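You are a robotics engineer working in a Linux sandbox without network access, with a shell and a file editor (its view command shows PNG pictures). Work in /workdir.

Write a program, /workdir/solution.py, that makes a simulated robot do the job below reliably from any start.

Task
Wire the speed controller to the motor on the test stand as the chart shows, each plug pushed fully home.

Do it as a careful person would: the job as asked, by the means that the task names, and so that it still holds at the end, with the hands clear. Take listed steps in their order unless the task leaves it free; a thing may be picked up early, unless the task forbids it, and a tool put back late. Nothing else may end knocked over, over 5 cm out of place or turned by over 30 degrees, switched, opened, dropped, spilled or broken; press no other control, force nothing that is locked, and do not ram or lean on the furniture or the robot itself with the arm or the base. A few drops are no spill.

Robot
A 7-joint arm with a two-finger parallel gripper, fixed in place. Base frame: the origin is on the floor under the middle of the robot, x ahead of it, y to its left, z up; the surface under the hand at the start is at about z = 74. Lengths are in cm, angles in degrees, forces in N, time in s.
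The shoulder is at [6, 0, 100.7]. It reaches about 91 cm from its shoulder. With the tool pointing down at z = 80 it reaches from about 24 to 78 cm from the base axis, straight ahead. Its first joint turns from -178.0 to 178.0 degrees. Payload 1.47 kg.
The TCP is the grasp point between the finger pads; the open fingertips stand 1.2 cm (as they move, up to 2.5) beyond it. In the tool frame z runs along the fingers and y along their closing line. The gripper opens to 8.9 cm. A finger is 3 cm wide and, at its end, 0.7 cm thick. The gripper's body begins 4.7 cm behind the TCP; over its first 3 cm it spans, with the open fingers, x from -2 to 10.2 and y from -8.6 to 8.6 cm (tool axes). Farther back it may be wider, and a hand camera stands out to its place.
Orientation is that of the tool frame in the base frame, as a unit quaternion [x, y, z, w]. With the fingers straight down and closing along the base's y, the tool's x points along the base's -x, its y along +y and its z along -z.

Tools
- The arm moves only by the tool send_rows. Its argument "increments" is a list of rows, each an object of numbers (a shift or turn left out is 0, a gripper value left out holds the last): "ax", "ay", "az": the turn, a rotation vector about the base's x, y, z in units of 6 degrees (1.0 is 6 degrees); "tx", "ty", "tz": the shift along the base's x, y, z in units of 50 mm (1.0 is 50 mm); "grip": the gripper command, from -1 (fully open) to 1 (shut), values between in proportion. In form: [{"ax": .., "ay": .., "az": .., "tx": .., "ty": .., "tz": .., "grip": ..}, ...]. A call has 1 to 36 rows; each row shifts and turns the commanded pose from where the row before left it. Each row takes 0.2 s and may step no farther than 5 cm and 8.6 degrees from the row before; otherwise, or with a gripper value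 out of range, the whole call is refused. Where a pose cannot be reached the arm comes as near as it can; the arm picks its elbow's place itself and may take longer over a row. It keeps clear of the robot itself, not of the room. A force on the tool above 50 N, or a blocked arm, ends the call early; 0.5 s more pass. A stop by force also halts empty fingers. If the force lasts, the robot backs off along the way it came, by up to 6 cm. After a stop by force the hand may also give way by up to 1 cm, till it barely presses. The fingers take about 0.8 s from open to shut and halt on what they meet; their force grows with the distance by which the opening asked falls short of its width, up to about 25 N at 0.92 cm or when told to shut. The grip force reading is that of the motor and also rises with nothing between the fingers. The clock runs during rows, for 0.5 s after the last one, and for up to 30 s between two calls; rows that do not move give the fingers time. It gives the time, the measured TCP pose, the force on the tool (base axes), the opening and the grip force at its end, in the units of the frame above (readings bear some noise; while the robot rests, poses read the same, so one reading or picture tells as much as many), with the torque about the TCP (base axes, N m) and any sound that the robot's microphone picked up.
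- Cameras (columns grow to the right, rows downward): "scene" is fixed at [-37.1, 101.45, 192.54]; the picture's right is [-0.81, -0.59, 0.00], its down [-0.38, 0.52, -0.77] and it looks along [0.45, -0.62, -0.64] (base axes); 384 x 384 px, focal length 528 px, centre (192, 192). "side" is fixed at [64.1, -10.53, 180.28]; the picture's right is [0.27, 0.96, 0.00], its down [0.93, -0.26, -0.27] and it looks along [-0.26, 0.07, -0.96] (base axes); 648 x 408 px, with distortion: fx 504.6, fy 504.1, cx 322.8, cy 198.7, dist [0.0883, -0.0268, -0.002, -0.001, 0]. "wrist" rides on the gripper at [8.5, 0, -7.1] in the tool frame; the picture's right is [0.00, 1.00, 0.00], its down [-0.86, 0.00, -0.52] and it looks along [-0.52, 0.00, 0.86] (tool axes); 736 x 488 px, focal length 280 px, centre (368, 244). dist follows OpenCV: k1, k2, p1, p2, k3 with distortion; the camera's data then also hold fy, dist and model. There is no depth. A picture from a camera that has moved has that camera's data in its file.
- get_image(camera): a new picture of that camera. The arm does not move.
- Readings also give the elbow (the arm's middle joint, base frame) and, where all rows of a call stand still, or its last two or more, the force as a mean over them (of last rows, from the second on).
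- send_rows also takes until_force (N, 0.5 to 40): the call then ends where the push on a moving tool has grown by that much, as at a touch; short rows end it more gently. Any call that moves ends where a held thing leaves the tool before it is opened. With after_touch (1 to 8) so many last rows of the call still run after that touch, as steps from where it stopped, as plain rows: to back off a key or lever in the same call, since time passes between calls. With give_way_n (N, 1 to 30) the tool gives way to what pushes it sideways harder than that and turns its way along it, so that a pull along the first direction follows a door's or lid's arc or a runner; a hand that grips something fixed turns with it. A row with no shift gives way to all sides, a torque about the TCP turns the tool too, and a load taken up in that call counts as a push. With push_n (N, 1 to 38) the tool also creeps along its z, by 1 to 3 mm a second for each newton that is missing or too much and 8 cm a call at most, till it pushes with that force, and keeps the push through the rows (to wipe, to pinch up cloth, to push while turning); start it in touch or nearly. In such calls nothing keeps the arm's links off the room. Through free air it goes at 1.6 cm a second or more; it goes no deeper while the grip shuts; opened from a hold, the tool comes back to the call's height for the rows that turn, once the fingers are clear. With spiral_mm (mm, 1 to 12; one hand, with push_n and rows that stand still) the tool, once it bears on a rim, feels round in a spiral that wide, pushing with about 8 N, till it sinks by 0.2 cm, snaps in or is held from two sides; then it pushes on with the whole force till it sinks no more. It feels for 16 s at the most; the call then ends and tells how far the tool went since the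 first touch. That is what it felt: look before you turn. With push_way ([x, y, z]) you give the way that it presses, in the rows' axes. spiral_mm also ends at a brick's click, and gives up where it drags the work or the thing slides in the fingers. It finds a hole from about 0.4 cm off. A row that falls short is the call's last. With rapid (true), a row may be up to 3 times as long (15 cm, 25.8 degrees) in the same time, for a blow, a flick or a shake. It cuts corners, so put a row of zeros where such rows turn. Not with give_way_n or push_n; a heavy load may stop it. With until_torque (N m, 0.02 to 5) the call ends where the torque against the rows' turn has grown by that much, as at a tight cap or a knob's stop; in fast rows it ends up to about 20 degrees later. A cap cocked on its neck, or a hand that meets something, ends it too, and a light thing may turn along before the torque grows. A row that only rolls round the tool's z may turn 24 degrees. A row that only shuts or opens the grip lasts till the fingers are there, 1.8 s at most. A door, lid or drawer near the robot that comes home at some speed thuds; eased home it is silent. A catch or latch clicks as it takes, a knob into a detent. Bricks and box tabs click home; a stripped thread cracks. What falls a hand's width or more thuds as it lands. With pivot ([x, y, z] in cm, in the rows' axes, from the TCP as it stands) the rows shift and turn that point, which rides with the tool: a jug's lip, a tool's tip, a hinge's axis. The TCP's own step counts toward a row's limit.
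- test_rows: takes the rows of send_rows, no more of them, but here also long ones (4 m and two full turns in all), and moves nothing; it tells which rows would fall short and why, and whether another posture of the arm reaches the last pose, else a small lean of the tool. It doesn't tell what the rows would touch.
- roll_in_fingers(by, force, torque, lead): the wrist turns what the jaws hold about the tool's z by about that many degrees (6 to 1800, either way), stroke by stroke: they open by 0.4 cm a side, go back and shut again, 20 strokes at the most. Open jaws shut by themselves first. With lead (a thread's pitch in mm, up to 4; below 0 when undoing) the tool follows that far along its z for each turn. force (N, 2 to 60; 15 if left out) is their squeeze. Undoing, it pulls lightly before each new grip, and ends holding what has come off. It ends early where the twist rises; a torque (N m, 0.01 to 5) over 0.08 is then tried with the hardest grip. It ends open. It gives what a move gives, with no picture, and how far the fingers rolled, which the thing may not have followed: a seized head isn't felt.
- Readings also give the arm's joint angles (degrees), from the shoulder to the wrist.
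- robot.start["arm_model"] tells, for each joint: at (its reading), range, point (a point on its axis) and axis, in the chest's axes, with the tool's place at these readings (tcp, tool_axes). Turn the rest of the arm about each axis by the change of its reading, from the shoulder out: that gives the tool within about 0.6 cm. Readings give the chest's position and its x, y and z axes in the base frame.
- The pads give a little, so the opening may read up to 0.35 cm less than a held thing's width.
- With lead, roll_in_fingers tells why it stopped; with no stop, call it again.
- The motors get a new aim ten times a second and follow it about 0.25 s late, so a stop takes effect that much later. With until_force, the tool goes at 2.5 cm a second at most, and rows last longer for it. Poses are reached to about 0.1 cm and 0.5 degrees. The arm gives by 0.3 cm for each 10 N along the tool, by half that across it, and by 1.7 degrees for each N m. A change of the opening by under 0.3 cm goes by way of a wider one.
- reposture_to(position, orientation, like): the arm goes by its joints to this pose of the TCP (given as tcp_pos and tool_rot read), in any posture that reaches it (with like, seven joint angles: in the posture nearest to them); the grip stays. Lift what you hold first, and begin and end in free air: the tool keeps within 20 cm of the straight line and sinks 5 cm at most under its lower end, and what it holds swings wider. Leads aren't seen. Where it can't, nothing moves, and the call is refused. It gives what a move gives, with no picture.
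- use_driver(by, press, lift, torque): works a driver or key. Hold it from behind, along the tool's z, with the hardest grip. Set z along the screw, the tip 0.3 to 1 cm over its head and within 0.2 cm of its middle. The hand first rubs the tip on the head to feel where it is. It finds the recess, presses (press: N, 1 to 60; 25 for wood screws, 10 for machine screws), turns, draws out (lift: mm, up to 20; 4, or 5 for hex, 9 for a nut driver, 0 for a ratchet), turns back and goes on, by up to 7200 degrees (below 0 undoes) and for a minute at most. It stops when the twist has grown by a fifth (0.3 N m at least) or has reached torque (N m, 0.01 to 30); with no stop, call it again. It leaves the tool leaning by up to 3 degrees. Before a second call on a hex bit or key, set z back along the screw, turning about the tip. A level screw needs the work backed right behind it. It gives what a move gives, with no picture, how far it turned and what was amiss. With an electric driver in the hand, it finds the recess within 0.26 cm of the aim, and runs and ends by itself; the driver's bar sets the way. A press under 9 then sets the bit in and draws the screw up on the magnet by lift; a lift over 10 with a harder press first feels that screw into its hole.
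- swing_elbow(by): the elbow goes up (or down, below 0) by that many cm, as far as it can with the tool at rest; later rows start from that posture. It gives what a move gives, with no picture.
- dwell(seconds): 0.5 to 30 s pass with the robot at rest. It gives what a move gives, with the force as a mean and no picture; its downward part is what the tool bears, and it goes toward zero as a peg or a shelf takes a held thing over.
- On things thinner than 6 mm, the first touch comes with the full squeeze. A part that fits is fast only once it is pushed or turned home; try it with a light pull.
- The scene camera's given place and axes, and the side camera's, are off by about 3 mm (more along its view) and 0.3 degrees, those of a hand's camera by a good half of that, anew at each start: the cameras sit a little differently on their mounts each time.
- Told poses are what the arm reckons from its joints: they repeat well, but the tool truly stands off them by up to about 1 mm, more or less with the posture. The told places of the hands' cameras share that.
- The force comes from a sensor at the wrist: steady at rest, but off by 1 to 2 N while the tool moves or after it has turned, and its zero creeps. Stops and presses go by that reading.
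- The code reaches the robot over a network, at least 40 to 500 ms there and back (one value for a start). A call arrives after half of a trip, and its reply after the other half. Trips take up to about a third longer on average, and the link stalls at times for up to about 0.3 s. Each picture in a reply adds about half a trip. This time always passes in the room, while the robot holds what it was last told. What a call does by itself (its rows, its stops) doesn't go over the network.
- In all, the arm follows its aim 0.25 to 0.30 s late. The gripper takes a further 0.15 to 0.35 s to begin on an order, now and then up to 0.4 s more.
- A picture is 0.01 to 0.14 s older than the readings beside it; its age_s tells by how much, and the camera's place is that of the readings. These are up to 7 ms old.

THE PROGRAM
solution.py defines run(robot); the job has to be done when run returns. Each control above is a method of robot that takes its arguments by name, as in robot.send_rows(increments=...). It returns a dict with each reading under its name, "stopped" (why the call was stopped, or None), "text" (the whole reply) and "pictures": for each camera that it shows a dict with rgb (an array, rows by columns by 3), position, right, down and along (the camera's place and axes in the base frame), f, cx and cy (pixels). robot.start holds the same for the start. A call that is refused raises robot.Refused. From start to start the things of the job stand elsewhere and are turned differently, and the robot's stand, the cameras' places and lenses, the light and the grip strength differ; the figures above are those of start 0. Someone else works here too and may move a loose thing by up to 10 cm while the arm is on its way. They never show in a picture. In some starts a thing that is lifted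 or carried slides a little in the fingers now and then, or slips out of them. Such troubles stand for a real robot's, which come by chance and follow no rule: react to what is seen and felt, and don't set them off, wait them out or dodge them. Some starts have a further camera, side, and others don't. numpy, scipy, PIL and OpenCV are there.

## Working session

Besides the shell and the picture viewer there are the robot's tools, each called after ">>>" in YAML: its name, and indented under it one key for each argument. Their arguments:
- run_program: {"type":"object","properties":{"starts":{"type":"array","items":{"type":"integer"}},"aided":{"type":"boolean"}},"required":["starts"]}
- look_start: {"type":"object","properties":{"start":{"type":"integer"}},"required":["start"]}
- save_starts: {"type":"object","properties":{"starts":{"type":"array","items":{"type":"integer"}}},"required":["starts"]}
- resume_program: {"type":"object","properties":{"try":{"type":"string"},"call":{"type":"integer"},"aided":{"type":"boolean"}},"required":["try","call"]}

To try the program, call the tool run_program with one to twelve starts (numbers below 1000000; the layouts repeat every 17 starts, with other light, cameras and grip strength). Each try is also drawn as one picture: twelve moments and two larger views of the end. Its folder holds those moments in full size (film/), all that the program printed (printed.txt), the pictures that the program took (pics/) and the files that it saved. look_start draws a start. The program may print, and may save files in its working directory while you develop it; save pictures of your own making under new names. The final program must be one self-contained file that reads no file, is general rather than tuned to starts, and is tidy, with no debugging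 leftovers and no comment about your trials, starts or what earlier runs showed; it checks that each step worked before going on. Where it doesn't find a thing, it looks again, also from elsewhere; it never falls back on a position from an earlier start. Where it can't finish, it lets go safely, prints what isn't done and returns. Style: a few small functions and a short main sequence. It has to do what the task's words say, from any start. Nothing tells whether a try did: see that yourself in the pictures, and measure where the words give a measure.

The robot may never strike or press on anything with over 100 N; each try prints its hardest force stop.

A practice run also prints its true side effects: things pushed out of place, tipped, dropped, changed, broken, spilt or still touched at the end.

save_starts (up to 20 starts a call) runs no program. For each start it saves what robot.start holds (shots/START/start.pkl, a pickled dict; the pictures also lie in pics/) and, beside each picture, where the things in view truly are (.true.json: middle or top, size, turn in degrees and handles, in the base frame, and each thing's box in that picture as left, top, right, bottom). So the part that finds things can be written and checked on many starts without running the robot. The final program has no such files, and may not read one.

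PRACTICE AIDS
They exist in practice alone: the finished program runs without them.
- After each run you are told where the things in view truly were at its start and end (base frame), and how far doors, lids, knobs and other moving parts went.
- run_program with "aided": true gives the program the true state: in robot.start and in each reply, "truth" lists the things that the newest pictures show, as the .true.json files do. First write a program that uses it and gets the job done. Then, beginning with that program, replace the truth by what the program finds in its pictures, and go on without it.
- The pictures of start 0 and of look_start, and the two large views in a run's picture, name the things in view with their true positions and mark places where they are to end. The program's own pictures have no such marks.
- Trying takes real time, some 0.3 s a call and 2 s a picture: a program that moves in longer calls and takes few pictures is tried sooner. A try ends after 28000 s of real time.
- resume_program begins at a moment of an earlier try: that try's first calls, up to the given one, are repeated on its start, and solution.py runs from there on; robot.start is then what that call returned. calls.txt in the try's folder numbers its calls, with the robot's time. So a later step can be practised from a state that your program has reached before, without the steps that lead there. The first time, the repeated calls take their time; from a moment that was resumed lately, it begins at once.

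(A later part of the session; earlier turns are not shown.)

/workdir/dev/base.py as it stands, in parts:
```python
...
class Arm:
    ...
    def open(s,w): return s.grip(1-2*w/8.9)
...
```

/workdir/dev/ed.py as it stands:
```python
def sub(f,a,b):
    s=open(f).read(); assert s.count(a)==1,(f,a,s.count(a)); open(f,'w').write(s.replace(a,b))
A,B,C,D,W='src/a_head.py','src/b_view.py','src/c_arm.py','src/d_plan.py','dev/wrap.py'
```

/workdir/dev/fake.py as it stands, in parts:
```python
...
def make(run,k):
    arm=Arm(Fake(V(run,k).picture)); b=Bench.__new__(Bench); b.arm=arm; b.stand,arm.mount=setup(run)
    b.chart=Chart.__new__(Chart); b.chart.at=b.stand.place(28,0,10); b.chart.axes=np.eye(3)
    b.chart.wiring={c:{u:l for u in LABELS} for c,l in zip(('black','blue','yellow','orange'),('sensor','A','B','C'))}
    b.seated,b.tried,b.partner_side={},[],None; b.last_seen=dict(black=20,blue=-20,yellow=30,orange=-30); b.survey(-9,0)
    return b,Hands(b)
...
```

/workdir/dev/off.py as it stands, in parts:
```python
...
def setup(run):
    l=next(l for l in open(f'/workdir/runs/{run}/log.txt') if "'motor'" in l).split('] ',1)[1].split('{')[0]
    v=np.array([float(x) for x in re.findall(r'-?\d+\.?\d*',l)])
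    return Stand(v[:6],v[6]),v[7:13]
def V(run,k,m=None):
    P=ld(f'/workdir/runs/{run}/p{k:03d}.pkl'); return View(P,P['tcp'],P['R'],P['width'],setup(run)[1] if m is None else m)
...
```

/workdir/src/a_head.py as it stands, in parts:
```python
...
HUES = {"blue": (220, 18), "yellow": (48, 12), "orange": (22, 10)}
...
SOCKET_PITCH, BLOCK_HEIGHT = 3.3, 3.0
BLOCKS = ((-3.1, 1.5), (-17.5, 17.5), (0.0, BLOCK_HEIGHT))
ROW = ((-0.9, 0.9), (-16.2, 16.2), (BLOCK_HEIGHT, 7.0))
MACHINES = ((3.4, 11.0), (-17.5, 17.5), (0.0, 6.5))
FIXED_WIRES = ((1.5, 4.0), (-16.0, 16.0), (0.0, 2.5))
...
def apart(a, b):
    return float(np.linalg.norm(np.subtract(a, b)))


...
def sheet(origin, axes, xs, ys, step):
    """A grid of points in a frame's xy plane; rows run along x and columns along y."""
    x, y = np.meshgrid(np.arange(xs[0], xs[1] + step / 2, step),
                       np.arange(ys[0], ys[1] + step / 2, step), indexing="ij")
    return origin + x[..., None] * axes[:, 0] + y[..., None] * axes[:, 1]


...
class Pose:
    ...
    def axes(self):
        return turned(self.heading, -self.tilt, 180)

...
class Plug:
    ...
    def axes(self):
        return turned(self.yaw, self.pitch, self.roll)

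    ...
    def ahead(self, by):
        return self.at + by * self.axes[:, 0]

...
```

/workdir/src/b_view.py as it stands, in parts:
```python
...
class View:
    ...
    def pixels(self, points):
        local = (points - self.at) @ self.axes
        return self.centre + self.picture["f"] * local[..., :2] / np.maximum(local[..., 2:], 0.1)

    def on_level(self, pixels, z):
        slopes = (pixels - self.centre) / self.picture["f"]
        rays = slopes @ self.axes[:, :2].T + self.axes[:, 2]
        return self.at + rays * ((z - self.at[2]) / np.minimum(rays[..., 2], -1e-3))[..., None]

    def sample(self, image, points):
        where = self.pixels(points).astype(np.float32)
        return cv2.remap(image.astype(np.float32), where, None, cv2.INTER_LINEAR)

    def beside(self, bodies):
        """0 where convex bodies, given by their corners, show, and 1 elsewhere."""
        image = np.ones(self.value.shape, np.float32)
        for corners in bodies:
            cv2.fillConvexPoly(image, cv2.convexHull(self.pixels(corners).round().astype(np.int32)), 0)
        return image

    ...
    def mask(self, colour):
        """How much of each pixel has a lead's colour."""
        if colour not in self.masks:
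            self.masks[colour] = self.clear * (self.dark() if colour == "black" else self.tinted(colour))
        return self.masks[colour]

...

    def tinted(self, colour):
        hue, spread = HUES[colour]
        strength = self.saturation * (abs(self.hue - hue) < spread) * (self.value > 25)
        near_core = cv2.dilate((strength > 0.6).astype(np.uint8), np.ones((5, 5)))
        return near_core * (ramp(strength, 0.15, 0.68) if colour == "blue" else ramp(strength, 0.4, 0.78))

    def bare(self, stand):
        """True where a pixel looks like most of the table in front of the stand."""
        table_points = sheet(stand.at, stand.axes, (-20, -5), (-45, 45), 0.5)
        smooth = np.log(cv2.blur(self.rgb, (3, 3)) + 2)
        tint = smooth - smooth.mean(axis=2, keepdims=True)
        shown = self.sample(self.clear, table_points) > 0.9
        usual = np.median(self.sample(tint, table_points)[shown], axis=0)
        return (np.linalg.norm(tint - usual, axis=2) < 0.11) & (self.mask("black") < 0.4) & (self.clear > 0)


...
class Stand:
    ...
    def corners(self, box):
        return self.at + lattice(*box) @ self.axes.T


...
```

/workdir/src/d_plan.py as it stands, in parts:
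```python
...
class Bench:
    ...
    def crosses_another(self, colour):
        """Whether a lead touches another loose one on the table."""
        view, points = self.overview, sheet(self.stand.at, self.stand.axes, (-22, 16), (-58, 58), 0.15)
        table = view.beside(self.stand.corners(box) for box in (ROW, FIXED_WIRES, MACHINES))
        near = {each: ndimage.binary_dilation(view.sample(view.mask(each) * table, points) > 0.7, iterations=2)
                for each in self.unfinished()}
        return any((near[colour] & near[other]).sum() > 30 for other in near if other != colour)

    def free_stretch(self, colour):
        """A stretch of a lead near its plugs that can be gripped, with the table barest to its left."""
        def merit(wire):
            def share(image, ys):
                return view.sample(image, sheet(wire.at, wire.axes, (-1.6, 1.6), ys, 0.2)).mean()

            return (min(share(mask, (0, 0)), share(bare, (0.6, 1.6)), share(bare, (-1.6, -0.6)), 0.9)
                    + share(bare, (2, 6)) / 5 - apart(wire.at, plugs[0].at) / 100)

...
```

```bash
cd /workdir && sed -n 1,330p src/d_plan.py
```

```text
# ---------------------------------------------------------------- grips

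def hand_points(opening):
    """Points on the hand's outside, in tool axes; all but the fingers have some room to spare."""
    gap = opening / 2
    half = np.concatenate([
        lattice((-1.45, 0, 1.45), (gap, gap + 0.7), (2.4, 1, -1)),
        lattice((-0.85, 0.85), (gap + 1.3,), (1.8, 0.5, -1)),
        lattice((-1.9, 0, 1.9), (gap, gap + 2.4), (-2.5,)),
        lattice((-2.2, 0, 2.2), (0, 2, 4, gap + 4.8), (-4.7,)),
        lattice((-4.3, 0, 4.3), (0, 1.7, 3.4, 5, 6.8), (-6.7, -9, -11, -13, -16)),
        lattice((-6.3,), (0, 1, 2.1), (-7.4, -9, -11, -12.5)),
        lattice((7, 9, 10.4), (0, 1.5, 3), (-5.5, -7.5, -9.5)),
        lattice((-6, 0, 6), (0, 3, 6), (-20, -26, -32)),
    ])
    return np.r_[half, half * [1, -1, 1]]


def distance_to_box(points, box):
    low, high = np.transpose(box)
    return np.maximum(low - points, points - high).max(axis=1).min()


def grip_on(plug, heading, lean):
    """The grip with the hand leaning back over the lead and the fingertips level with the
    plug's underside. At a plugging lean it leaves the body's front edge free."""
    along, _, up = turned(plug.yaw, plug.pitch).T
    corner = np.array([-np.sign(lean) * FINGER_HALF, 0, FINGER_END])
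    behind = np.sign(lean) * np.interp(lean, PLUGGING_LEANS[::-1], (1.02, 0.87))
    return pose_with(corner, plug.at - behind * along - plug.height / 2 * up, heading, lean - plug.pitch)


def headings_along(plug, side=0):
    """Headings that about face along a plug, the easier ones first.
    With a side, only those to which the wrist winds that way, if it can."""
    facing = bearing(plug.at)
    swing = nearest_turn(plug.yaw - facing, 10 * side)
    swings = [swing - np.sign(swing) * less for less in (0, 8, -8, 360, 352)]
    return [facing + each for each in swings[:3 if (facing + swing) * side > 0 else 5] if abs(each) < 200]


@dataclass
class Hold:
    """Where a held plug's tip is in tool axes, and the tool's tilt that lays the plug level."""
    plug: Plug
    tip: np.ndarray
    lean: float

    @classmethod
    def of(cls, plug, pose):
        return cls(plug, (plug.tip - pose.at) @ pose.axes * [1, 0, 1], pose.tilt + plug.pitch)

    @property
    def free_length(self):
        """How far the tip stands out past the fingers."""
        return (self.tip - [FINGER_HALF, 0, FINGER_END]) @ turned(0, -self.lean)[:, 0]

    @property
    def can_go_home(self):
        return self.lean > min(PLUGGING_LEANS) - 3 and PIN < self.free_length < PIN + 0.8

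    def upright_at(self, place, heading):
        return pose_with(self.tip, place, heading, self.lean - 90)

    def carried(self, pose):
        plug = replace(self.plug, at=pose.at + pose.axes @ self.tip, yaw=pose.heading, pitch=self.lean - pose.tilt)
        return replace(plug, at=2 * plug.at - plug.tip)


# ---------------------------------------------------------------- getting to know the bench

def find_stand(arm):
    arm.grip(FULL_OPENING)
    heading = np.copysign(180, arm.pose.heading)
    for x, y in ((40, -4), (46, 10), (36, -22), (50, -10), (36, 22)):
        with suppress(Setback):
            arm.fly(easy_pose([x, y, TABLE + 34], heading))
            rough = spot_stand(arm.look(), TABLE)
            if rough:
                stand, arm.mount = calibrate(views_round(arm, rough), rough)
                return stand
    raise Setback("the test stand was not found")


def views_round(arm, stand):
    side = np.copysign(1, stand.at[1])
    arm.fly(Pose(stand.place(-6, 0, 32), 0, 10))
    return arm.look_from(viewpoint(stand.place(0, y * side, BLOCK_HEIGHT), 25, stand.yaw + heading * side, tilt)
                         for y, heading, tilt in ((0, 0, 18), (8, 90, 0), (2, 155, 10), (6, 165, -20)))


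def read_chart(arm, stand):
    side = np.copysign(1, stand.at[1])
    for x, ys in ((-2, (10, 0)), (0, (16, 6)), (-4, (2, -8)), (2, (4, 14))):
        poses = [Pose(stand.place(x, y * side, z), stand.yaw + 170 * side, -33) for y, z in zip(ys, (31, 40))]
        with suppress(Setback):
            arm.fly(over(poses[0], poses[0].at[2]))
            return Chart(arm.look_from(poses), stand)
    raise Setback("the chart could not be read")


class Bench:
    """What is known of the bench, and the ways to look for plugs on it.

    seated gives the hold and the pose with which each socket's plug went home, and tried
    lists the places where the plug now in work has been taken up or laid down.
    """

    def __init__(self, arm):
        self.arm = arm
        self.stand = find_stand(arm)
        self.chart = read_chart(arm, self.stand)
        note(self.stand.blocks, self.stand.top, arm.mount, self.chart.wiring, self.chart.at, self.chart.axes[:, 0])
        self.seated, self.tried = {}, []
        self.overview = self.partner_side = None
        self.last_seen = self.locate_leads()
        note("leads", self.last_seen)

    def sockets_of(self, colour, seated):
        return [name for name in self.chart.wiring[colour].items() if (name in self.seated) == seated]

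    def unfinished(self):
        """The sensor lead, which needs most room at the sockets, then the others from the stand outward."""
        return sorted((colour for colour in self.chart.wiring if self.sockets_of(colour, seated=False)),
                      key=lambda colour: (colour != "black", abs(self.last_seen[colour])))

    def tries_near(self, place, radius):
        return sum(apart(place, tried) < radius for tried in self.tried)

    def clearance(self, pose, opening):
        """How far the hand keeps from the stand, the plugs in it and the chart."""
        points = pose.at + hand_points(opening) @ pose.axes.T
        local = self.stand.local(points)
        return min(distance_to_box(local, BLOCKS), distance_to_box(local, MACHINES), 26 - local[:, 0].max(),
                   distance_to_box((points - self.chart.at) @ self.chart.axes, CHART_BOARD) - 3,
                   *(distance_to_box(points - self.stand.sockets[name], SEATED_PLUG) for name in self.seated))

    def survey(self, x, y):
        self.arm.fly(pose_with(CAMERA_AT, self.stand.place(x, y, 38), self.stand.yaw, 24))
        self.arm.grip(FULL_OPENING)
        self.overview = self.arm.look()
        return self.overview

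    def locate_leads(self):
        """How far along the bench each lead lies."""
        overviews, places = [self.survey(-9, y) for y in (-20, 20)], {}
        for colour in self.chart.wiring:
            guesses = [guess for view in overviews for guess in spot_plugs(view, colour, self.stand)]
            best = max(guesses, key=lambda guess: guess.match, default=self.stand)
            places[colour] = self.stand.local(best.at)[1]
        return places

    def unseen_plugs(self):
        """The sockets whose plugs went home but are not seen standing in them."""
        unseen = {name: hold.plug.colour for name, (hold, _) in self.seated.items()}
        for x, y in ((-17, -8), (-17, 8), (-10, 22), (-10, -22)):
            view = self.survey(x, y) if unseen else None
            for name, colour in list(unseen.items()):
                body = sheet(self.stand.sockets[name], turned(self.stand.yaw, -90), (0.2, 2.0), (-0.4, 0.4), 0.1)
                note("standing", name, view.sample(view.mask(colour), body).mean())
                if view.sample(view.mask(colour), body).mean() > 0.75:
                    del unseen[name]
        return list(unseen)

    def examine(self, guess):
        """Look closely at a likely plug from two places."""
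        arm, table = self.arm, self.stand.table
        facing = bearing(guess.at)
        swing = np.clip(nearest_turn(guess.yaw - facing), -140, 140)
        tilt = np.interp(np.hypot(*guess.at[:2]), (25, 35, 55, 75), (28, 12, 12, -15)) * -np.cos(np.radians(swing))
        middle = viewpoint(guess.at, 21, facing + swing, tilt)
        while middle.stretch < 24:
            middle = middle.shifted(turned(facing)[:, 0])
        poses = [middle.shifted(by * middle.axes[:, 1]) for by in (-5, 5)]
        while min(self.clearance(pose, FULL_OPENING) for pose in poses) < 3 and poses[0].at[2] < table + 22:
            poses = [pose.shifted(UP) for pose in poses]
        if apart(arm.pose.at, guess.at) > 20 or abs(arm.pose.heading - middle.heading) > 90:
            arm.fly(over(middle, table + CRUISE))
        views = arm.look_from(poses)
        plug = fit_either_way(views, guess, (1, 1, 1, 20, 20, 0))
        resting = table + plug.height / 2 + BODY / 2 * abs(plug.axes[2, 0])
        if plug.at[2] < resting:
            plug = fit_plug(views, replace(plug, at=np.r_[plug.at[:2], resting]), (1, 1, 0, 20, 0, 0))
        note("examined", plug, self.stand.local(plug.at))
        return plug, views

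    def has_room(self, plug, views):
        """Whether the table is bare where the fingers come down beside a plug."""
        foot, flank = np.r_[plug.at[:2], self.stand.table], plug.width / 2
        points = np.concatenate([sheet(foot, turned(plug.yaw), (-2, 1), ys, 0.25)
                                 for ys in ((flank + 0.5, flank + 1.5), (-flank - 1.5, -flank - 0.5))])
        room = np.max([view.sample(view.bare(self.stand), points) for view in views], axis=0).mean()
        note("room", room)
        return room > 0.95

    def likely_plugs(self, colour, x, y):
        """What looks like a lead's loose plugs from one place. The plug that twists its lead less
        by going first leads: the inner one, or the outer one of the sensor plugs, which make a quarter turn."""
        guesses = [guess for guess in spot_plugs(self.survey(x, y), colour, self.stand) if guess.match > 0.45]
        note("guesses", [(self.stand.local(g.at)[:2], round(g.yaw), g.match) for g in guesses])
        return sorted(guesses[:3], key=lambda guess: (
            guess.match < guesses[0].match - 0.2, self.tries_near(guess.at, 1.5),
            abs(self.stand.local(guess.at)[1]) * (-1 if colour == "black" else 1)))

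    def loose_plugs(self, colour):
        """Look for a lead's loose plugs; yields each with whether it has room round it."""
        side = np.copysign(1, self.last_seen[colour])
        for x, y in ((-9, np.clip(self.last_seen[colour], -22, 22)), (-2, 30 * side), (-14, 0), (-9, -22 * side)):
            guesses, found = self.likely_plugs(colour, x, y), False
            for guess in guesses:
                plug, views = self.examine(guess)
                if plug.match > 0.6:
                    found, self.last_seen[colour] = True, self.stand.local(plug.at)[1]
                    partner = next((other for other in guesses if other is not guess and other.match > 0.7), None)
                    self.partner_side = partner and (partner, np.sign((plug.at - partner.at) @ partner.axes[:, 1]))
                    if self.tries_near(plug.at, 1) < 2:
                        yield plug, self.has_room(plug, views)
            if found:
                return

    def crosses_another(self, colour):
        """Whether a lead touches another loose one on the table."""
        view, points = self.overview, sheet(self.stand.at, self.stand.axes, (-22, 16), (-58, 58), 0.15)
        table = view.beside(self.stand.corners(box) for box in (ROW, FIXED_WIRES, MACHINES))
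        near = {each: ndimage.binary_dilation(view.sample(view.mask(each) * table, points) > 0.7, iterations=2)
                for each in self.unfinished()}
        return any((near[colour] & near[other]).sum() > 30 for other in near if other != colour)

    def free_stretch(self, colour):
        """A stretch of a lead near its plugs that can be gripped, with the table barest to its left."""
        def merit(wire):
            def share(image, ys):
                return view.sample(image, sheet(wire.at, wire.axes, (-1.6, 1.6), ys, 0.2)).mean()

            return (min(share(mask, (0, 0)), share(bare, (0.6, 1.6)), share(bare, (-1.6, -0.6)), 0.9)
                    + share(bare, (2, 6)) / 5 - apart(wire.at, plugs[0].at) / 100)

        plugs = self.likely_plugs(colour, -9, np.clip(self.last_seen[colour], -22, 22))
        view = self.overview
        mask, bare = view.mask(colour), view.bare(self.stand)
        places = view.on_level(np.argwhere(mask > 0.7)[::4, ::-1], self.stand.table + 0.25)
        wires = [Plug(colour, place, yaw) for place in places for yaw in range(0, 360, 15)
                 if plugs and 3 < apart(place, plugs[0].at) < 13]
        wire = max(wires, key=merit, default=None)
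        if wire is None or merit(wire) < 0.7:
            raise Setback(f"the {colour} lead was not found lying where it can be taken")
        return wire

    def free_spots(self, plug):
        """Places to lay a plug for a plugging grip, those that are bare and disturb its lead least first."""
        def suits(spot):
            grip = grip_on(spot, spot.yaw, PLUGGING_LEANS[0])
            slack = all(SLACK_SPAN[0] < np.hypot(*way[:2]) < SLACK_SPAN[1]
                        and abs(nearest_turn(spot.yaw - bearing(way))) < 35
                        for way in (spot.at - stand.sockets[name] for name in anchors))
            return (slack and abs(spot.yaw - bearing(spot.at)) < 160 and np.hypot(*spot.at[:2]) > 29
                    and 22 < grip.stretch < 62 and self.clearance(grip, 3) > 0.4)

        def crowding(spot):
            partner, side = self.partner_side
            return ramp(side * (spot.at - partner.at) @ partner.axes[:, 1], 4, 1)

        def cost(spot):
            foot, axes = spot.at - spot.height / 2 * UP, spot.axes
            return (apart(spot.ahead(-12), plug.ahead(-12)) + 0.6 * apart(spot.at, plug.at)
                    + abs(spot.yaw - plug.yaw) / 10 + 30 * self.tries_near(spot.at, 4)
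                    + (20 * crowding(spot) if self.partner_side else 0)
                    - 40 * view.sample(bare, sheet(foot, axes, (-3, 3), (-3, 3), 0.25)).mean()
                    + 200 * view.sample(others, sheet(foot, axes, (-8, 4), (-5, 5), 0.25)).mean())

        view, stand, anchors = self.overview, self.stand, self.sockets_of(plug.colour, seated=True)
        bare, others = view.bare(stand), sum(view.mask(other) for other in self.chart.wiring if other != plug.colour)
        spots = [replace(plug, at=stand.place(x, y), yaw=stand.yaw + yaw * side).flat_on(stand.table)
                 for x, y, yaw, side in product(range(-16, -3), range(-44, 45, 2), range(90, 211, 15), (-1, 1))]
        return sorted(filter(suits, spots), key=cost)


# ---------------------------------------------------------------- handling plugs

class Hands:
    """Takes plugs up, carries them and pushes them home."""

    def __init__(self, bench):
        self.bench, self.arm, self.stand = bench, bench.arm, bench.stand
        self.hold = None

    def can_follow(self, poses, opening, spare_turn=5):
        last = poses[-1]
        beyond = replace(last, heading=last.heading + np.copysign(spare_turn, last.heading))
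        return (self.bench.clearance(last, opening) > 0 and 13.6 < last.stretch < 64
                and self.arm.can_reach(*poses, beyond))

    def in_lane(self, y, z, heading):
        return easy_pose(self.stand.place(LANE, y, z), heading, 20)

    def carry(self, *poses):
        self.arm.move(*poses, until_force=8)

    def gripped(self, plug):
        """The plug, lying flat or on edge as the opening of the shut fingers tells."""
        if not min(plug.section) - 0.25 < self.arm.opening < np.hypot(*plug.section) + 0.1:
            raise Setback(f"the {plug.colour} plug is not in the fingers")
        return replace(plug, roll=90 * (self.arm.opening < plug.section[0] - 0.3))

    def measured(self):
        """The hold, by how far the plug is seen to stand out of the fingers."""
        plug = self.gripped(self.hold.carried(self.arm.pose))
        slide = slide_of(plug, self.arm.look())
        note("in hand", self.hold.free_length, slide, self.arm.opening)
        return Hold.of(replace(plug, at=plug.ahead(slide or 0)), self.arm.pose)

    def reach_for(self, plug, headings, lean, opening):
        """Bring the open fingers down astride a plug; False if the hand has no room or reach for that."""
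        arm = self.arm
        for heading in headings:
            grip = grip_on(plug, heading, lean)
            above = replace(grip, tilt=min(grip.tilt, 35)).shifted(8 * UP)
            if self.bench.clearance(grip, opening) < 0.1 or grip.stretch > 64:
                continue
            if abs(heading - arm.pose.heading) > 120 or apart(arm.pose.at[:2], grip.at[:2]) > 20:
                arm.fly(over(grip, self.stand.table + CRUISE))
            if self.can_follow([above, grip.shifted(4 * UP), grip], opening):
                note("reach", heading, lean)
                self.bench.tried.append(plug.at)
                arm.move(above)
                arm.grip(opening)
                arm.settle(grip.shifted(4.5 * UP), grip.shifted((HOVER + 1.6) * UP), pace=2)
                if arm.feel(-1.6 * UP, 3) and arm.pose.at[2] > grip.at[2] + HOVER + 0.25:
                    raise Setback("the fingers came down on something")
                return True
```

```bash
cd /workdir && sed -n 331,800p src/d_plan.py
```

```text
        return False

    def stroke_flat(self, plug):
        """Shut the fingers on a plug, sliding them down it so that it comes to lie flat on the table."""
        arm = self.arm
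        arm.grip(0)
        plug = self.gripped(plug).flat_on(self.stand.table)
        height = arm.pose.at[2] - grip_on(plug, plug.yaw, arm.pose.tilt).at[2]
        note("shut", arm.opening, height)
        if height > 2 * SKIM:
            arm.grip(plug.width - 0.2)
            arm.feel(-(height + 0.05) * UP, 10, 0.07)
            arm.grip(0)
        self.hold = Hold.of(plug, arm.pose)
        self.hold = self.measured()

    def seize(self, plug, lies_flat=True):
        """From astride a plug, grip it squarely and just behind its front edge."""
        arm = self.arm
        self.stroke_flat(plug)
        for repeat in range(3):
            square = (lies_flat or repeat) and arm.opening < self.hold.plug.width + 0.15
            if square and PIN + 0.1 < self.hold.free_length < PIN + 0.55:
                break
            plug = self.hold.carried(arm.pose).flat_on(self.stand.table)
            arm.grip(arm.opening + 0.4)
            arm.edge(grip_on(plug, plug.yaw, arm.pose.tilt).shifted((SKIM if square else plug.height - 0.45) * UP))
            self.stroke_flat(plug)

    def pick_up(self, colour):
        """Take a loose plug of a lead, with a plugging grip if there is room; False if none can be taken."""
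        for plug, has_room in self.bench.loose_plugs(colour):
            flat = plug.flat_on(self.stand.table)
            headings = headings_along(plug, np.sign(self.stand.local(plug.at)[1]) * (colour == "black"))
            lies_well = has_room and abs(plug.pitch) < 25 and apart(plug.at, flat.at) < 0.7
            if lies_well and any(self.reach_for(flat, headings, lean, plug.width + 1.5) for lean in PLUGGING_LEANS):
                self.seize(flat)
                return True
            if any(self.reach_for(plug, headings, lean, plug.width + spare)
                   for spare, lean in product((1.5, 0.7) if has_room else (0.9, 0.6), MOVING_LEANS)):
                if has_room:
                    self.arm.feel((SKIM - HOVER) * UP, 3)
                self.arm.grip(0)
                self.hold = Hold.of(self.gripped(plug), self.arm.pose)
                return True
        return False

    def tease(self, colour):
        """Pull a stretch of a lead aside, to part plugs that lie too close to be told apart or gripped."""
        arm, wire = self.arm, self.bench.free_stretch(colour).flat_on(self.stand.table)
        note("tease", self.stand.local(wire.at), wire.yaw)
        heading = nearest_turn(2 * wire.yaw, 2 * bearing(wire.at)) / 2
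        if any(self.reach_for(replace(wire, yaw=heading), [heading], lean, 1.4) for lean in MOVING_LEANS):
            arm.feel(-HOVER * UP, 3)
            arm.grip(0)
            self.carry(*(arm.pose.shifted(wire.axes @ [0, y, z]) for y, z in ((0, 2), (4.5, 2), (4.5, 0.7))))
            self.let_go()

    def lay_down(self):
        """Set the held plug down on a free spot, with the fingers staying so close round it that its lead
        cannot swing it. Gives the spot and the poses that lean the hand back to a plugging grip."""
        arm, hold = self.arm, self.hold
        plug = self.gripped(hold.carried(arm.pose)).flat_on(self.stand.table)
        x, y, _ = self.stand.local(plug.ahead(-14))
        lift, taken = 15 if x > -3 and abs(y) < 19 else 7, []
        for spot in self.bench.free_spots(plug)[:60]:
            down = pose_with(hold.tip, spot.tip, spot.yaw, hold.lean)
            way = [arm.pose.shifted(max(down.at[2] + lift - arm.pose.at[2], 0) * UP),
                   replace(down, tilt=min(down.tilt, 35)).shifted(lift * UP), down.shifted(4 * UP),
                   down.shifted(1.6 * UP)]
            leaning = [grip_on(spot, spot.yaw, lean).shifted(SKIM * UP)
                       for lean in np.linspace(hold.lean, PLUGGING_LEANS[0], 9)[1:]]
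            if all(apart(spot.at, place) > 4 for place in taken) and self.can_follow(way + leaning, plug.width + 1):
                note("regrip", self.stand.local(spot.at), spot.yaw, lift)
                self.carry(*way)
                arm.feel(-2.4 * UP, 3)
                if arm.pose.at[2] < down.at[2] + 0.4:
                    self.hold = None
                    self.bench.tried.append(spot.at)
                    arm.grip(arm.opening + 0.35)
                    return spot, [arm.pose.shifted(SKIM * UP), *leaning]
                taken.append(spot.at)
        raise Setback(f"there is no place to lay the {plug.colour} plug down")

    def regrip(self):
        """Lay the held plug down and take it anew with a plugging grip, following it if its lead shifts it."""
        arm, lay_flat = self.arm, abs(self.hold.plug.pitch) < 10
        spot, leaning = self.lay_down()
        arm.edge(*leaning)
        slide = slide_of(spot, arm.look())
        note("caged", slide)
        spot = replace(spot, at=spot.ahead(slide or 0))
        grip = grip_on(spot, spot.yaw, arm.pose.tilt).shifted(SKIM * UP)
        if slide is None or self.bench.clearance(grip, spot.width + 1) < 0:
            raise Setback(f"the {spot.colour} plug did not stay where it was laid")
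        if abs(slide) > 0.2:
            arm.grip(spot.width + (1.2 if slide < -1.5 else 0.4))
            arm.edge(grip)
        self.seize(spot, lay_flat)

    def ferry(self, name, height):
        """Lift the held plug, take it along the lane toward a socket, and see how it sits in the fingers.
        Of two looks the shorter plug counts, since its partner may show just behind it in one."""
        arm, y_to = self.arm, self.stand.local(self.stand.sockets[name])[1]
        heading = self.stand.yaw + np.copysign(100 if "sensor" in name else 165, arm.pose.heading)
        lifted = over(replace(arm.pose, heading=heading), self.stand.table + height, 20)
        ys = np.linspace(self.stand.local(lifted.at)[1], y_to, 5)[1:-1]
        self.carry(arm.pose.shifted(3 * UP), lifted,
                   *(self.in_lane(y, z, heading) for y, z in zip(ys, np.linspace(height, 12, 3))))
        first_look = self.measured()
        if first_look.free_length > self.hold.free_length + 0.2:
            self.carry(arm.pose.shifted(3 * self.stand.axes[:, 1] * np.sign(y_to - ys[0])))
            first_look = min(first_look, self.measured(), key=lambda hold: hold.free_length)
        self.hold = first_look

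    def way_to(self, name):
        """The poses that stand the held plug over a socket."""
        hold, here, socket = self.hold, self.arm.pose, self.stand.sockets[name]
        turns = (180, 165, 150, 195, 135, 120, 105)
        if hold.plug.colour == "black":
            turns = (180, 175) if hold.plug.on_edge else (90,)
        for unwind in (1, -1):
            headings = [self.stand.yaw + np.copysign(turn, unwind * here.heading) for turn in turns]
            for heading in sorted(headings, key=lambda heading: max(abs(heading - bearing(socket)), 176)):
                above, home = (hold.upright_at(socket + z * UP, heading) for z in (1.2, -PIN))
                way = [self.in_lane(self.stand.local(here.at)[1], 13, heading),
                       replace(above, tilt=-20).shifted(3 * UP - 3 * self.stand.axes[:, 0]), above]
                if unwind < 0:
                    way[:1] = [over(pose, self.stand.table + 22) for pose in (here, way[1])]
                if self.can_follow(way + [home], hold.plug.width + 0.5, spare_turn=2):
                    note("heading", heading, home.stretch)
                    return way
        raise Setback(f"the arm has no way to {' '.join(name)}")

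    def push_home(self, name):
        """From over a socket, push the plug in till it snaps; if it stands on the rim, feel for the hole first."""
        arm, above = self.arm, self.arm.pose
        arm.heard("snap")
        arm.feel(-2.4 * UP, 3, 0.1)
        touch = arm.pose.at[2]
        note("rim", arm.place_of(self.hold.tip) - self.stand.sockets[name])
        self.gripped(self.hold.plug)
        arm.feel(-1.5 * UP, 9, 0.1)
        note("sank", touch - arm.pose.at[2])
        if arm.pose.at[2] > touch - 0.1:
            arm.call("send_rows", increments=[{}] * 10, push_n=9, spiral_mm=5, push_way=[0, 0, -1])
        arm.feel(-2.4 * UP, SEATING_FORCE, 0.1)
        note("pushed", name, arm.place_of(self.hold.tip) - self.stand.sockets[name], "snap" in arm.sounds)
        if not arm.heard("snap"):
            arm.move(above, pace=0.5)
            self.carry(*arm.first_way(self.ways_off(above))[:2])
            raise Setback(f"the {self.hold.plug.colour} plug did not snap in")
        self.leave(name)

    def ways_off(self, home):
        """Ways back from a seated plug and up to where the hand is clear of all leads."""
        free = replace(home, tilt=home.tilt + 10).shifted(-4 * home.axes[:, 2])
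        for back, tilt in product((6, 2), (5, -25, -10)):
            clear = replace(free, tilt=tilt).shifted(6 * UP - back * self.stand.axes[:, 0])
            yield [free, clear, clear.shifted((self.stand.table + CRUISE - clear.at[2]) * UP)]

    def leave(self, name):
        """Let go of a plug that is home."""
        arm = self.arm
        self.bench.seated[name], self.bench.tried, self.hold = (self.hold, arm.pose), [], None
        arm.grip(arm.opening + 0.7)
        arm.move(*arm.first_way(self.ways_off(arm.pose)), pace=1.5)

    def grip_seated(self, name):
        """Grip a seated plug as it was held when it went home; it counts as seated no more."""
        arm, (hold, home) = self.arm, self.bench.seated[name]
        ways = [way[::-1] + [home.shifted(0.1 * UP)] for way in self.ways_off(home)]
        arm.fly(over(ways[0][0], self.stand.table + CRUISE))
        arm.grip(hold.plug.width + 1.2)
        arm.settle(*arm.first_way(ways), pace=1.5)
        arm.grip(0)
        del self.bench.seated[name]
        self.hold = replace(hold, plug=self.gripped(hold.plug))

    def press_again(self, name):
        """Make sure by touch that a plug is home: pushed on, it must end as deep as it did before."""
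        arm, (_, home) = self.arm, self.bench.seated[name]
        self.grip_seated(name)
        arm.feel(-2 * UP, SEATING_FORCE, 0.1)
        note("pressed again", name, arm.pose.at - home.at, arm.sounds)
        self.leave(name)

    def unplug(self, name):
        """Pull a plug out again and lift its whole lead clear of the bench."""
        arm = self.arm
        self.grip_seated(name)
        arm.move(arm.pose.shifted(2.5 * UP), pace=0.2)
        arm.heard("pop")
        y = self.stand.local(arm.pose.at)[1] + np.copysign(18, self.bench.last_seen[self.hold.plug.colour])
        self.carry(*arm.first_way(self.ways_off(arm.pose)))
        self.carry(over(arm.pose, self.stand.table + HOIST), self.in_lane(y, HOIST, arm.pose.heading))

    def plug_in(self, name, lift):
        for _ in range(2):
            if not self.hold.can_go_home:
                self.regrip()
            self.ferry(name, lift)
            if self.hold.can_go_home:
                self.arm.settle(*self.way_to(name), pace=1.5)
                return self.push_home(name)
        raise Setback(f"the {self.hold.plug.colour} plug keeps shifting in the fingers")

    def let_go(self):
        """Lay what the fingers hold on the table in front of the stand, and lift the hand."""
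        arm = self.arm
        if self.hold and arm.reading["gripper_force"] > 5 and self.stand.local(arm.pose.at)[2] > 4:
            with suppress(Setback):
                self.lay_down()
        _, y, z = self.stand.local(arm.pose.at)
        if self.hold and arm.opening > 0.2 and z > 4:
            with suppress(Setback):
                self.carry(*(self.in_lane(y, height, arm.pose.heading) for height in (max(z, 10), 6)))
                arm.feel(-3.5 * UP, 2)
        self.hold = None
        with suppress(Setback):
            arm.grip(min(arm.opening + 1, FULL_OPENING))
            arm.move(arm.pose.shifted(6 * UP), pace=2)

    def connect(self, colour):
        """Plug in one more end of a lead, or else make its plugs easier to take.

        A motor lead starts at the near unit, which leaves its other plug lying free beside the
        stand. The sensor lead starts at the far one, as the hand leans over the near one's socket.
        """
        empty, taken = (self.bench.sockets_of(colour, seated) for seated in (False, True))
        note("=====", colour, len(empty))
        if self.pick_up(colour):
            empty.sort(key=lambda name: apart(self.stand.sockets[name], self.arm.pose.at), reverse=colour == "black")
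            note("crosses", not taken and self.bench.crosses_another(colour))
            self.plug_in(empty[0], lift=12 if taken else HOIST if self.bench.crosses_another(colour) else 17)
        elif taken:
            self.unplug(taken[0])
            self.plug_in(taken[0], lift=26)
        else:
            self.tease(colour)


# ---------------------------------------------------------------- the job

def attempt(hands, step, subject):
    try:
        step(subject)
    except Setback as setback:
        note("SETBACK", setback)
        hands.let_go()


def wire_up(bench, hands):
    for colour in bench.unfinished():
        for _ in range(7):
            if colour in bench.unfinished():
                attempt(hands, hands.connect, colour)


def check_plugs(bench, hands):
    """Feel for each plug that is not seen in its socket, and for all if one was heard to come out."""
    popped = bench.arm.heard("pop")
    for name in bench.unseen_plugs() or list(bench.seated) * popped:
        attempt(hands, hands.press_again, name)


def run(robot):
    bench = Bench(Arm(robot))
    hands = Hands(bench)
    for _ in range(1):
        wire_up(bench, hands)
        check_plugs(bench, hands)
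        if not bench.unfinished():
            break
    bench.survey(-4, 0)
    print(len(bench.seated), "seated")
```

```bash
cd /workdir && cat dev/off.py dev/fake.py dev/pv.sh dev/x.sh dev/zs.py dev/rg.py; ls runs | tr '\n' ' '
```

```text
import sys,time,pickle,glob,re; sys.path.insert(0,'/workdir/dev')
from mont import mont,ld
exec(''.join(open(f).read() for f in sorted(glob.glob('/workdir/src/*.py'))))
np.set_printoptions(precision=2,suppress=True,linewidth=200,legacy='1.25')
def note(*a): pass
def setup(run):
    l=next(l for l in open(f'/workdir/runs/{run}/log.txt') if "'motor'" in l).split('] ',1)[1].split('{')[0]
    v=np.array([float(x) for x in re.findall(r'-?\d+\.?\d*',l)])
    return Stand(v[:6],v[6]),v[7:13]
def V(run,k,m=None):
    P=ld(f'/workdir/runs/{run}/p{k:03d}.pkl'); return View(P,P['tcp'],P['R'],P['width'],setup(run)[1] if m is None else m)
def entries(run,key):
    for l in open(f'/workdir/runs/{run}/log.txt'):
        m=re.match(r"\[c(\d+) p(\d+) t\d+\] "+key+r" Plug\(colour='(\w+)'(.*)",l)
        if m:
            v=[float(x) for x in re.findall(r'-?\d+\.?\d*(?:e-?\d+)?',m[4])]
            yield int(m[2]),Plug(m[3],np.array(v[:3]),*v[3:7])
def truth_near(v,at):
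    T=[x for x in v.picture['truth'] if 'plug' in x['name']]
    return min(T,key=lambda x:apart(x['centre'],at)) if T else None
def crop(v,p,r=3.2,S=180,mask=False):
    c=v.pixels(p.at); R=r*v.picture['f']/((p.at-v.at)@v.axes[:,2]); k=S/2/R
    M=np.array([[k,0,S/2-k*c[0]],[0,k,S/2-k*c[1]]])
    src=np.dstack([v.mask(p.colour)*200]*3).astype('u1') if mask else (255*(v.picture['rgb']/255)**.6).astype('u1')
    im=cv2.warpAffine(src,M,(S,S),flags=cv2.INTER_CUBIC)
    y,z=np.array(p.section)/2
    for C in (lattice((-BODY/2,BODY/2),(-y,y),(-z,z)),lattice((BODY/2,BODY/2+PIN),(.3-y,y-.3),(0,0))):
        q=(v.pixels(p.at+C@p.axes.T)-c)*k+S/2
        for i in range(8):
            for b in (1,2,4):
                if not i&b: cv2.line(im,tuple((q[i]*8).astype(int)),tuple((q[i|b]*8).astype(int)),(0,255,0),1,cv2.LINE_AA,3)
    return im
exec(open('dev/off.py').read())
import collections
LOG=[]
def note(*a): LOG.append(' '.join(str(x) for x in a)[:70])
class Fake:
    class Refused(Exception): pass
    def __init__(s,P): s.p=np.array([38.,9,110]); s.R=turned(0,0,180); s.w=8.88; s.P=P; s.h=0.; s.start=s.rd()
    def rd(s,stopped=None,text=''):
        s.h=nearest_turn(bearing(s.R[:,1])+90,s.h)
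        return dict(tcp_pos=s.p.tolist(),tool_rot=Rotation.from_matrix(s.R).as_quat(),width=s.w,stopped=stopped,text=text,gripper_force=20*(s.w==1.1),ft_force=[0,0,0],**{'joint angles':[0]*6+[bearing(s.p)-s.h]})
    def send_rows(s,increments,until_force=None,**k):
        assert 1<=len(increments)<=36
        for r in increments:
            t=5*np.array([r.get(a,0) for a in('tx','ty','tz')]); w=6*np.array([r.get(a,0) for a in('ax','ay','az')]); assert np.linalg.norm(t)<=5 and np.linalg.norm(w)<=8.6
            if until_force in(3,10) and s.p[2]+t[2]-1.5*abs(s.R[2,0])+2.5*s.R[2,2]<74: return s.rd('force')
            if until_force and until_force>18: return s.rd('force','heard: snap')
            s.p=s.p+t; s.R=Rotation.from_rotvec(w,degrees=True).as_matrix()@s.R; s.rd()
            if 'grip' in r: assert -1<=r['grip']<=1; s.w=max(1.1,(1-r['grip'])/2*8.9)
        return s.rd()
    def dwell(s,seconds): return s.rd()
    def test_rows(s,increments): assert len(increments)<=36; return dict(text='every row is in reach')
    def reposture_to(s,position,orientation,like): s.p=np.array(position); s.R=Rotation.from_quat(orientation).as_matrix(); s.h=bearing(s.p)-like[-1]; return s.rd()
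    def get_image(s,camera): return dict(text='',pictures={camera:s.P})
def make(run,k):
    arm=Arm(Fake(V(run,k).picture)); b=Bench.__new__(Bench); b.arm=arm; b.stand,arm.mount=setup(run)
    b.chart=Chart.__new__(Chart); b.chart.at=b.stand.place(28,0,10); b.chart.axes=np.eye(3)
    b.chart.wiring={c:{u:l for u in LABELS} for c,l in zip(('black','blue','yellow','orange'),('sensor','A','B','C'))}
    b.seated,b.tried,b.partner_side={},[],None; b.last_seen=dict(black=20,blue=-20,yellow=30,orange=-30); b.survey(-9,0)
    return b,Hands(b)
if __name__=='__main__':
    slide_of=lambda p,v:0.21
    for run,k,c in (('008_start3',20,'blue'),('008_start5',7,'blue'),('008_start11',7,'blue'),('008_start12',7,'blue'),('008_start13',8,'black'),('008_start9',8,'black'),('008_start5',8,'black')):
        print(run,c,make(run,k)[0].crosses_another(c),end='; ')
    for run,k,c in (('008_start5',12,'black'),('008_start4',48,'blue')):
        b,h=make(run,k); t=time.time(); h.tease(c); print(LOG[-3:],time.time()-t)
    b,h=make('008_start4',30); LOG.clear(); h.connect('blue'); h.connect('blue'); print(b.seated.keys())
    check_plugs(b,h); h.unplug(('motor','A')); h.let_go(); print([l.split()[0] for l in LOG])
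#!/bin/bash
# pv.sh cols scale run:pic ...
c=$1; s=$2; shift 2; fs=""
for a in "$@"; do r=${a%%:*}; for k in $(echo ${a##*:} | tr ',' ' '); do fs="$fs $(ls -d /workdir/runs/$r)/p$(printf %03d $k).pkl"; done; done
GAM=${GAM:-.75} python3 /workdir/dev/mont.py $c $s $fs
#!/bin/bash
# experiment: library + stdin as run()
cd /workdir; cat src/*.py - dev/wrap.py > solution.py; python3 -c "import solution"
exec(open('dev/off.py').read())
for r in sys.argv[1:]:
    st,_=setup(r); H={n:[] for n in st.sockets}
    for f in sorted(glob.glob(f'runs/{r}/p*.pkl')):
        P=pickle.load(open(f,'rb'))
        for t in P['truth'] or []:
            for n,s in st.sockets.items():
                if 'plug' in t['name'] and apart(t['centre'],s+.7*UP)<1:
                    z=t['centre'][2]
                    if not H[n] or H[n][-1][1]!=z: H[n].append((int(f[-7:-4]),z,t['tilt']))
    print(r,' | '.join(n[0][0]+n[1][0]+' '+' '.join(f'{k}:{z-77:.1f}/{t}' for k,z,t in h) for n,h in H.items()))
import sys,glob,re
num=lambda s:[float(x) for x in re.findall(r'-?\d+\.?\d*(?:e-?\d+)?',s)]
for r in sorted(glob.glob(f'/workdir/runs/{sys.argv[1]}*'),key=lambda s:int(s.split('start')[-1])):
    out=''
    for l in open(r+'/log.txt'):
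        c=l[1:].split()[0] if l.startswith('[c') else ''
        if '=====' in l: w=l.split('=====')[1].split(); out+=f" | {c}{'K' if w[0]=='black' else w[0][0].upper()}{w[1]}"
        if 'examined' in l: v=num(l.split('at=')[1]); ex=f"({v[7]:.0f},{v[8]:.0f},{(v[3]+180)%360-180:.0f}{'' if abs(v[4])<10 else f',p{v[4]:.0f}'})"
        if '] reach' in l:
            lean=l.split()[-1]
            if lean not in('55','48') or len(sys.argv)>2: out+=f" {ex}L{lean}"
        if '] regrip' in l: v=num(l.split('regrip')[1]); out+=f" R({v[0]:.0f},{v[1]:.0f},{v[3]:.0f})"
        if 'pushed' in l: out+=' ok' if 'True' in l else ' X'
        if 'raised' in l: out+=' !'+re.sub(r'the |\w+ plug (is|was|did) |stopped in row \d+: ','',l.split('raised ')[1].strip())[:12]
        if 'HEARD' in l: out+=' '+l.split('heard:')[1].strip("']\n ").upper()
    print(r.split('start')[-1],out)
002_start0 003_start0 004_start11 004_start12 004_start14 004_start2 004_start5 004_start8 005_start0 005_start1 005_start3 005_start5 006_start0 006_start1 006_start12 006_start14 006_start15 006_start6 006_start8 006_start9 007_start0 007_start1 007_start12 007_start15 008_start0 008_start1 008_start10 008_start11 008_start12 008_start13 008_start2 008_start3 008_start4 008_start5 008_start7 008_start9 009_start0 010_start0 011_start9 012_start0 
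```

```bash
cd /workdir && cat > /tmp/t.py <<'E'
exec(open('dev/off.py').read())
ims=[]
for run,k in (('008_start5',7),('008_start11',7),('008_start12',7),('008_start3',7)):
    v=V(run,k); st,_=setup(run)
    pts=sheet(st.at,st.axes,(-22,16),(-58,2),0.12)
    rgb=v.sample(v.rgb,pts)
    r,g,b=np.log(v.rgb+8).transpose(2,0,1)
    blu=b-r
    around=ndimage.grey_opening(blu,size=21)
    ims.append(np.hstack([(255*(rgb/255)**.7).astype('u1'),np.dstack([v.sample(v.mask('blue'),pts)*255]*3).astype('u1'),np.dstack([np.clip(v.sample(blu-around,pts)*150,0,255)]*3).astype('u1')]))
cv2.imwrite('v/m.png',np.vstack(ims)[...,::-1])
E
python3 /tmp/t.py
```

```text
(no output)
```

View /workdir/v/m.png

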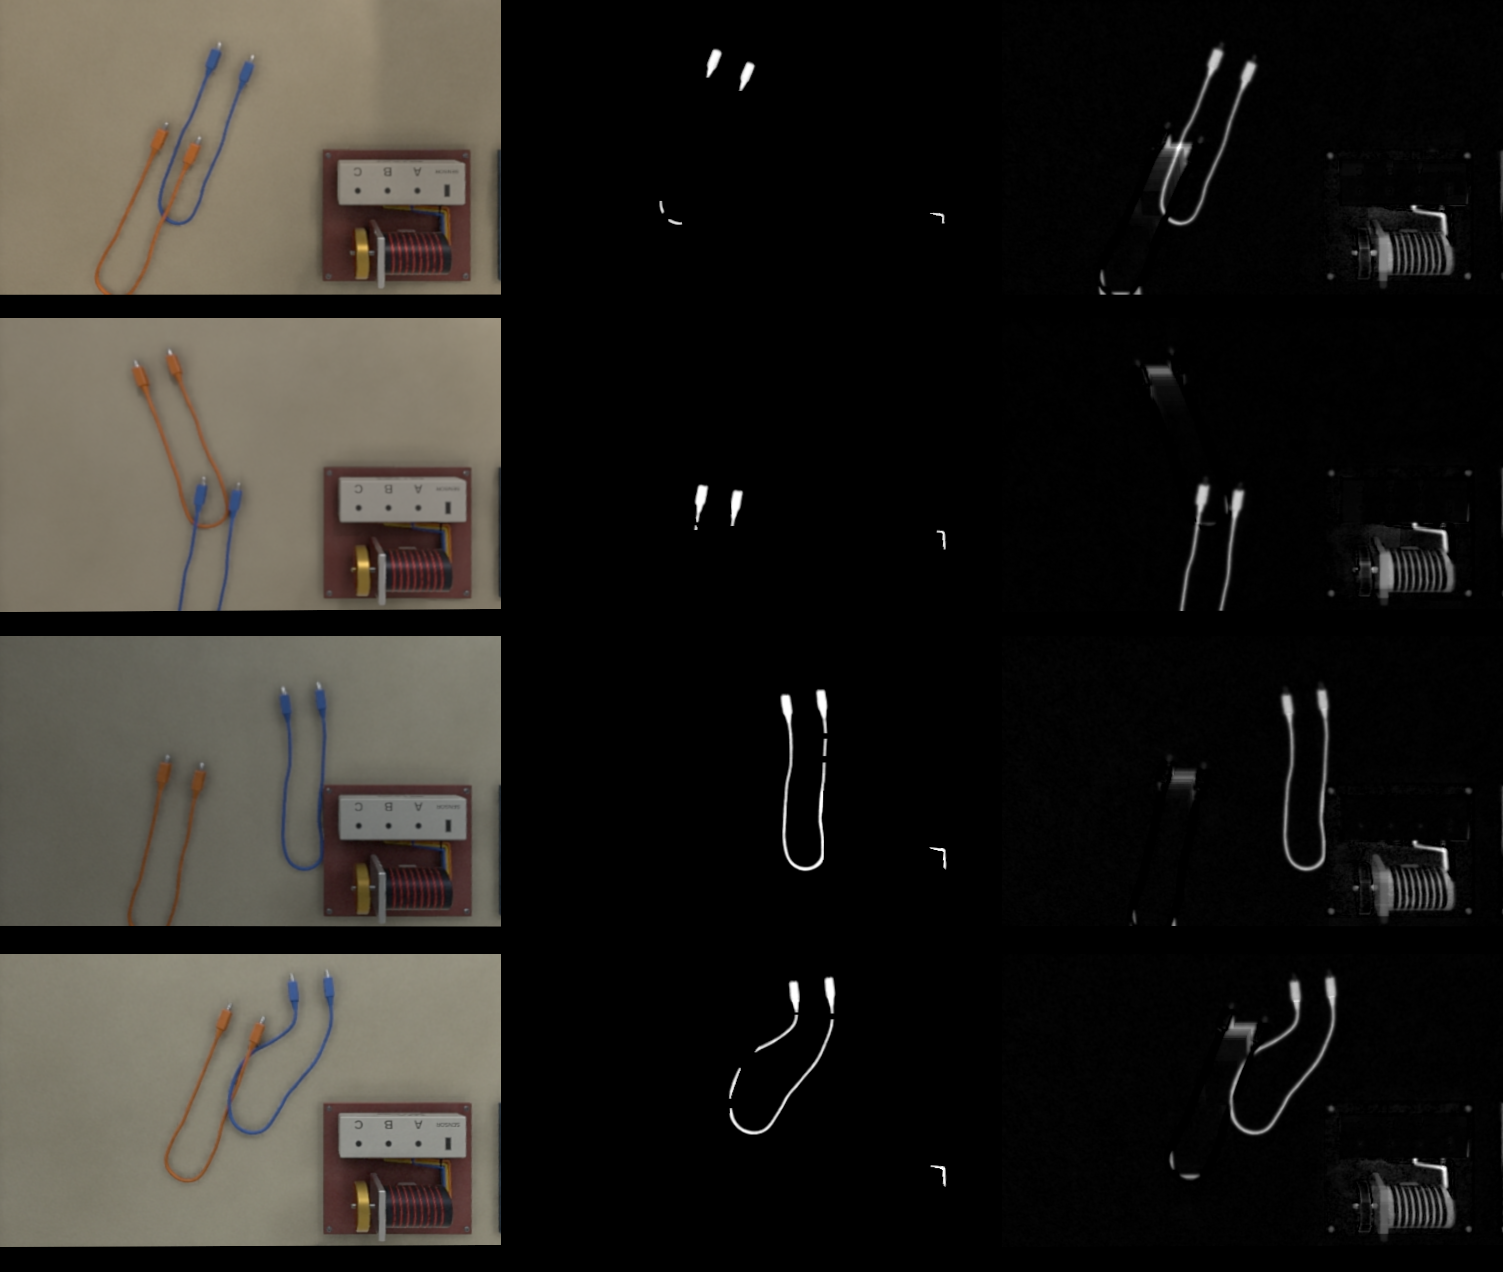

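```bash
cd /workdir && cat > /tmp/e.py <<'E'
exec(open('dev/ed.py').read())
sub(A,'''BLOCKS = ((-3.1''','''PLATES = ((-5.5, 11.8), (-20.2, 20.2), (0.0, 0.8))
BLOCKS = ((-3.1''')
sub(B,'''    def tinted(self, colour):
        hue, spread = HUES[colour]
        strength = self.saturation * (abs(self.hue - hue) < spread) * (self.value > 25)
        near_core''','''    def strength(self, colour):
        hue, spread = HUES[colour]
        return self.saturation * (abs(self.hue - hue) < spread) * (self.value > 25)

    def tinted(self, colour):
        strength = self.strength(colour)
        near_core''')
sub(B,'''    def bare(self, stand):''','''    def wire(self, colour, stand):
        """1 where a lead shows on the table, however thin and pale."""
        shows = self.strength(colour) > 0.3 if colour == "blue" else self.mask(colour) > 0.5
        return shows * self.clear * self.beside(stand.corners(box) for box in (PLATES, ROW, MACHINES))

    def bare(self, stand):''')
sub(D,'''        table = view.beside(self.stand.corners(box) for box in (ROW, FIXED_WIRES, MACHINES))
        near = {each: ndimage.binary_dilation(view.sample(view.mask(each) * table, points) > 0.7, iterations=2)
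''','''        near = {each: ndimage.binary_dilation(view.sample(view.wire(each, self.stand), points) > 0.7, iterations=3)
''')
sub(D,'''            return (min(share(mask, (0, 0)), share(bare, (0.6, 1.6)), share(bare, (-1.6, -0.6)), 0.9)
                    + share(bare, (2, 6)) / 5 - apart(wire.at, plugs[0].at) / 100)
''','''            return (min(share(mask, (0, 0)), share(bare, (0.8, 1.6)), share(bare, (-1.6, -0.8)), 0.85)
                    - share(mask, (-0.6, 0.6)) / 4 + share(bare, (2, 6)) / 5 - apart(wire.at, plugs[0].at) / 60)
''')
sub(D,'''mask, bare = view.mask(colour), view.bare(self.stand)
        places = view.on_level(np.argwhere(mask > 0.7)''','''mask, bare = view.wire(colour, self.stand), view.bare(self.stand)
        places = view.on_level(np.argwhere(mask)''')
sub(D,"merit(wire) < 0.7","merit(wire) < 0.5")
E
python3 /tmp/e.py; cat > /tmp/t.py <<'E'
exec(open('dev/fake.py').read().split("if __name__")[0])
for run in sorted(glob.glob('runs/00[68]_*')):
    run=run[5:]
    try:
        print(run,[make(run,k)[0].crosses_another(c) for k,c in ((7,'blue'),(8,'black'))],end='; ')
    except Exception as e: print(run,'err',e)
ims=[]
for run,k,c in (('008_start5',12,'black'),('008_start4',48,'blue'),('008_start5',7,'blue'),('008_start11',7,'blue'),('008_start3',7,'orange'),('008_start3',8,'yellow')):
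    b,h=make(run,k); t=time.time(); w=b.free_stretch(c); print(time.time()-t)
    v=b.overview; im=v.picture['rgb'].copy()
    P=lambda p:tuple(v.pixels(p).astype(int))
    cv2.line(im,P(w.ahead(-1.6)),P(w.ahead(1.6)),(0,255,0)); cv2.line(im,P(w.at),P(w.at+4.5*w.axes[:,1]),(255,0,0))
    x,y=P(w.at); im=cv2.getRectSubPix(im,(240,240),(float(x),float(y))); ims.append(im)
cv2.imwrite('v/m.png',np.hstack(ims)[...,::-1])
E
python3 /tmp/t.py
```

```text
006_start0 [False, True]; 006_start1 [True, True]; 006_start12 [False, True]; 006_start14 [True, True]; 006_start15 [True, True]; 006_start6 [False, False]; 006_start8 [False, True]; 006_start9 [False, True]; 008_start0 [False, True]; 008_start1 [False, True]; 008_start10 [False, False]; 008_start11 [True, False]; 008_start12 [False, True]; 008_start13 [True, True]; 008_start2 [True, False]; 008_start3 [True, True]; 008_start4 [True, True]; 008_start5 [True, True]; 008_start7 [True, False]; 008_start9 [False, True]; 2.6053531169891357
2.2082648277282715
1.8587183952331543
2.4660000801086426
2.1405467987060547
3.144198417663574
```

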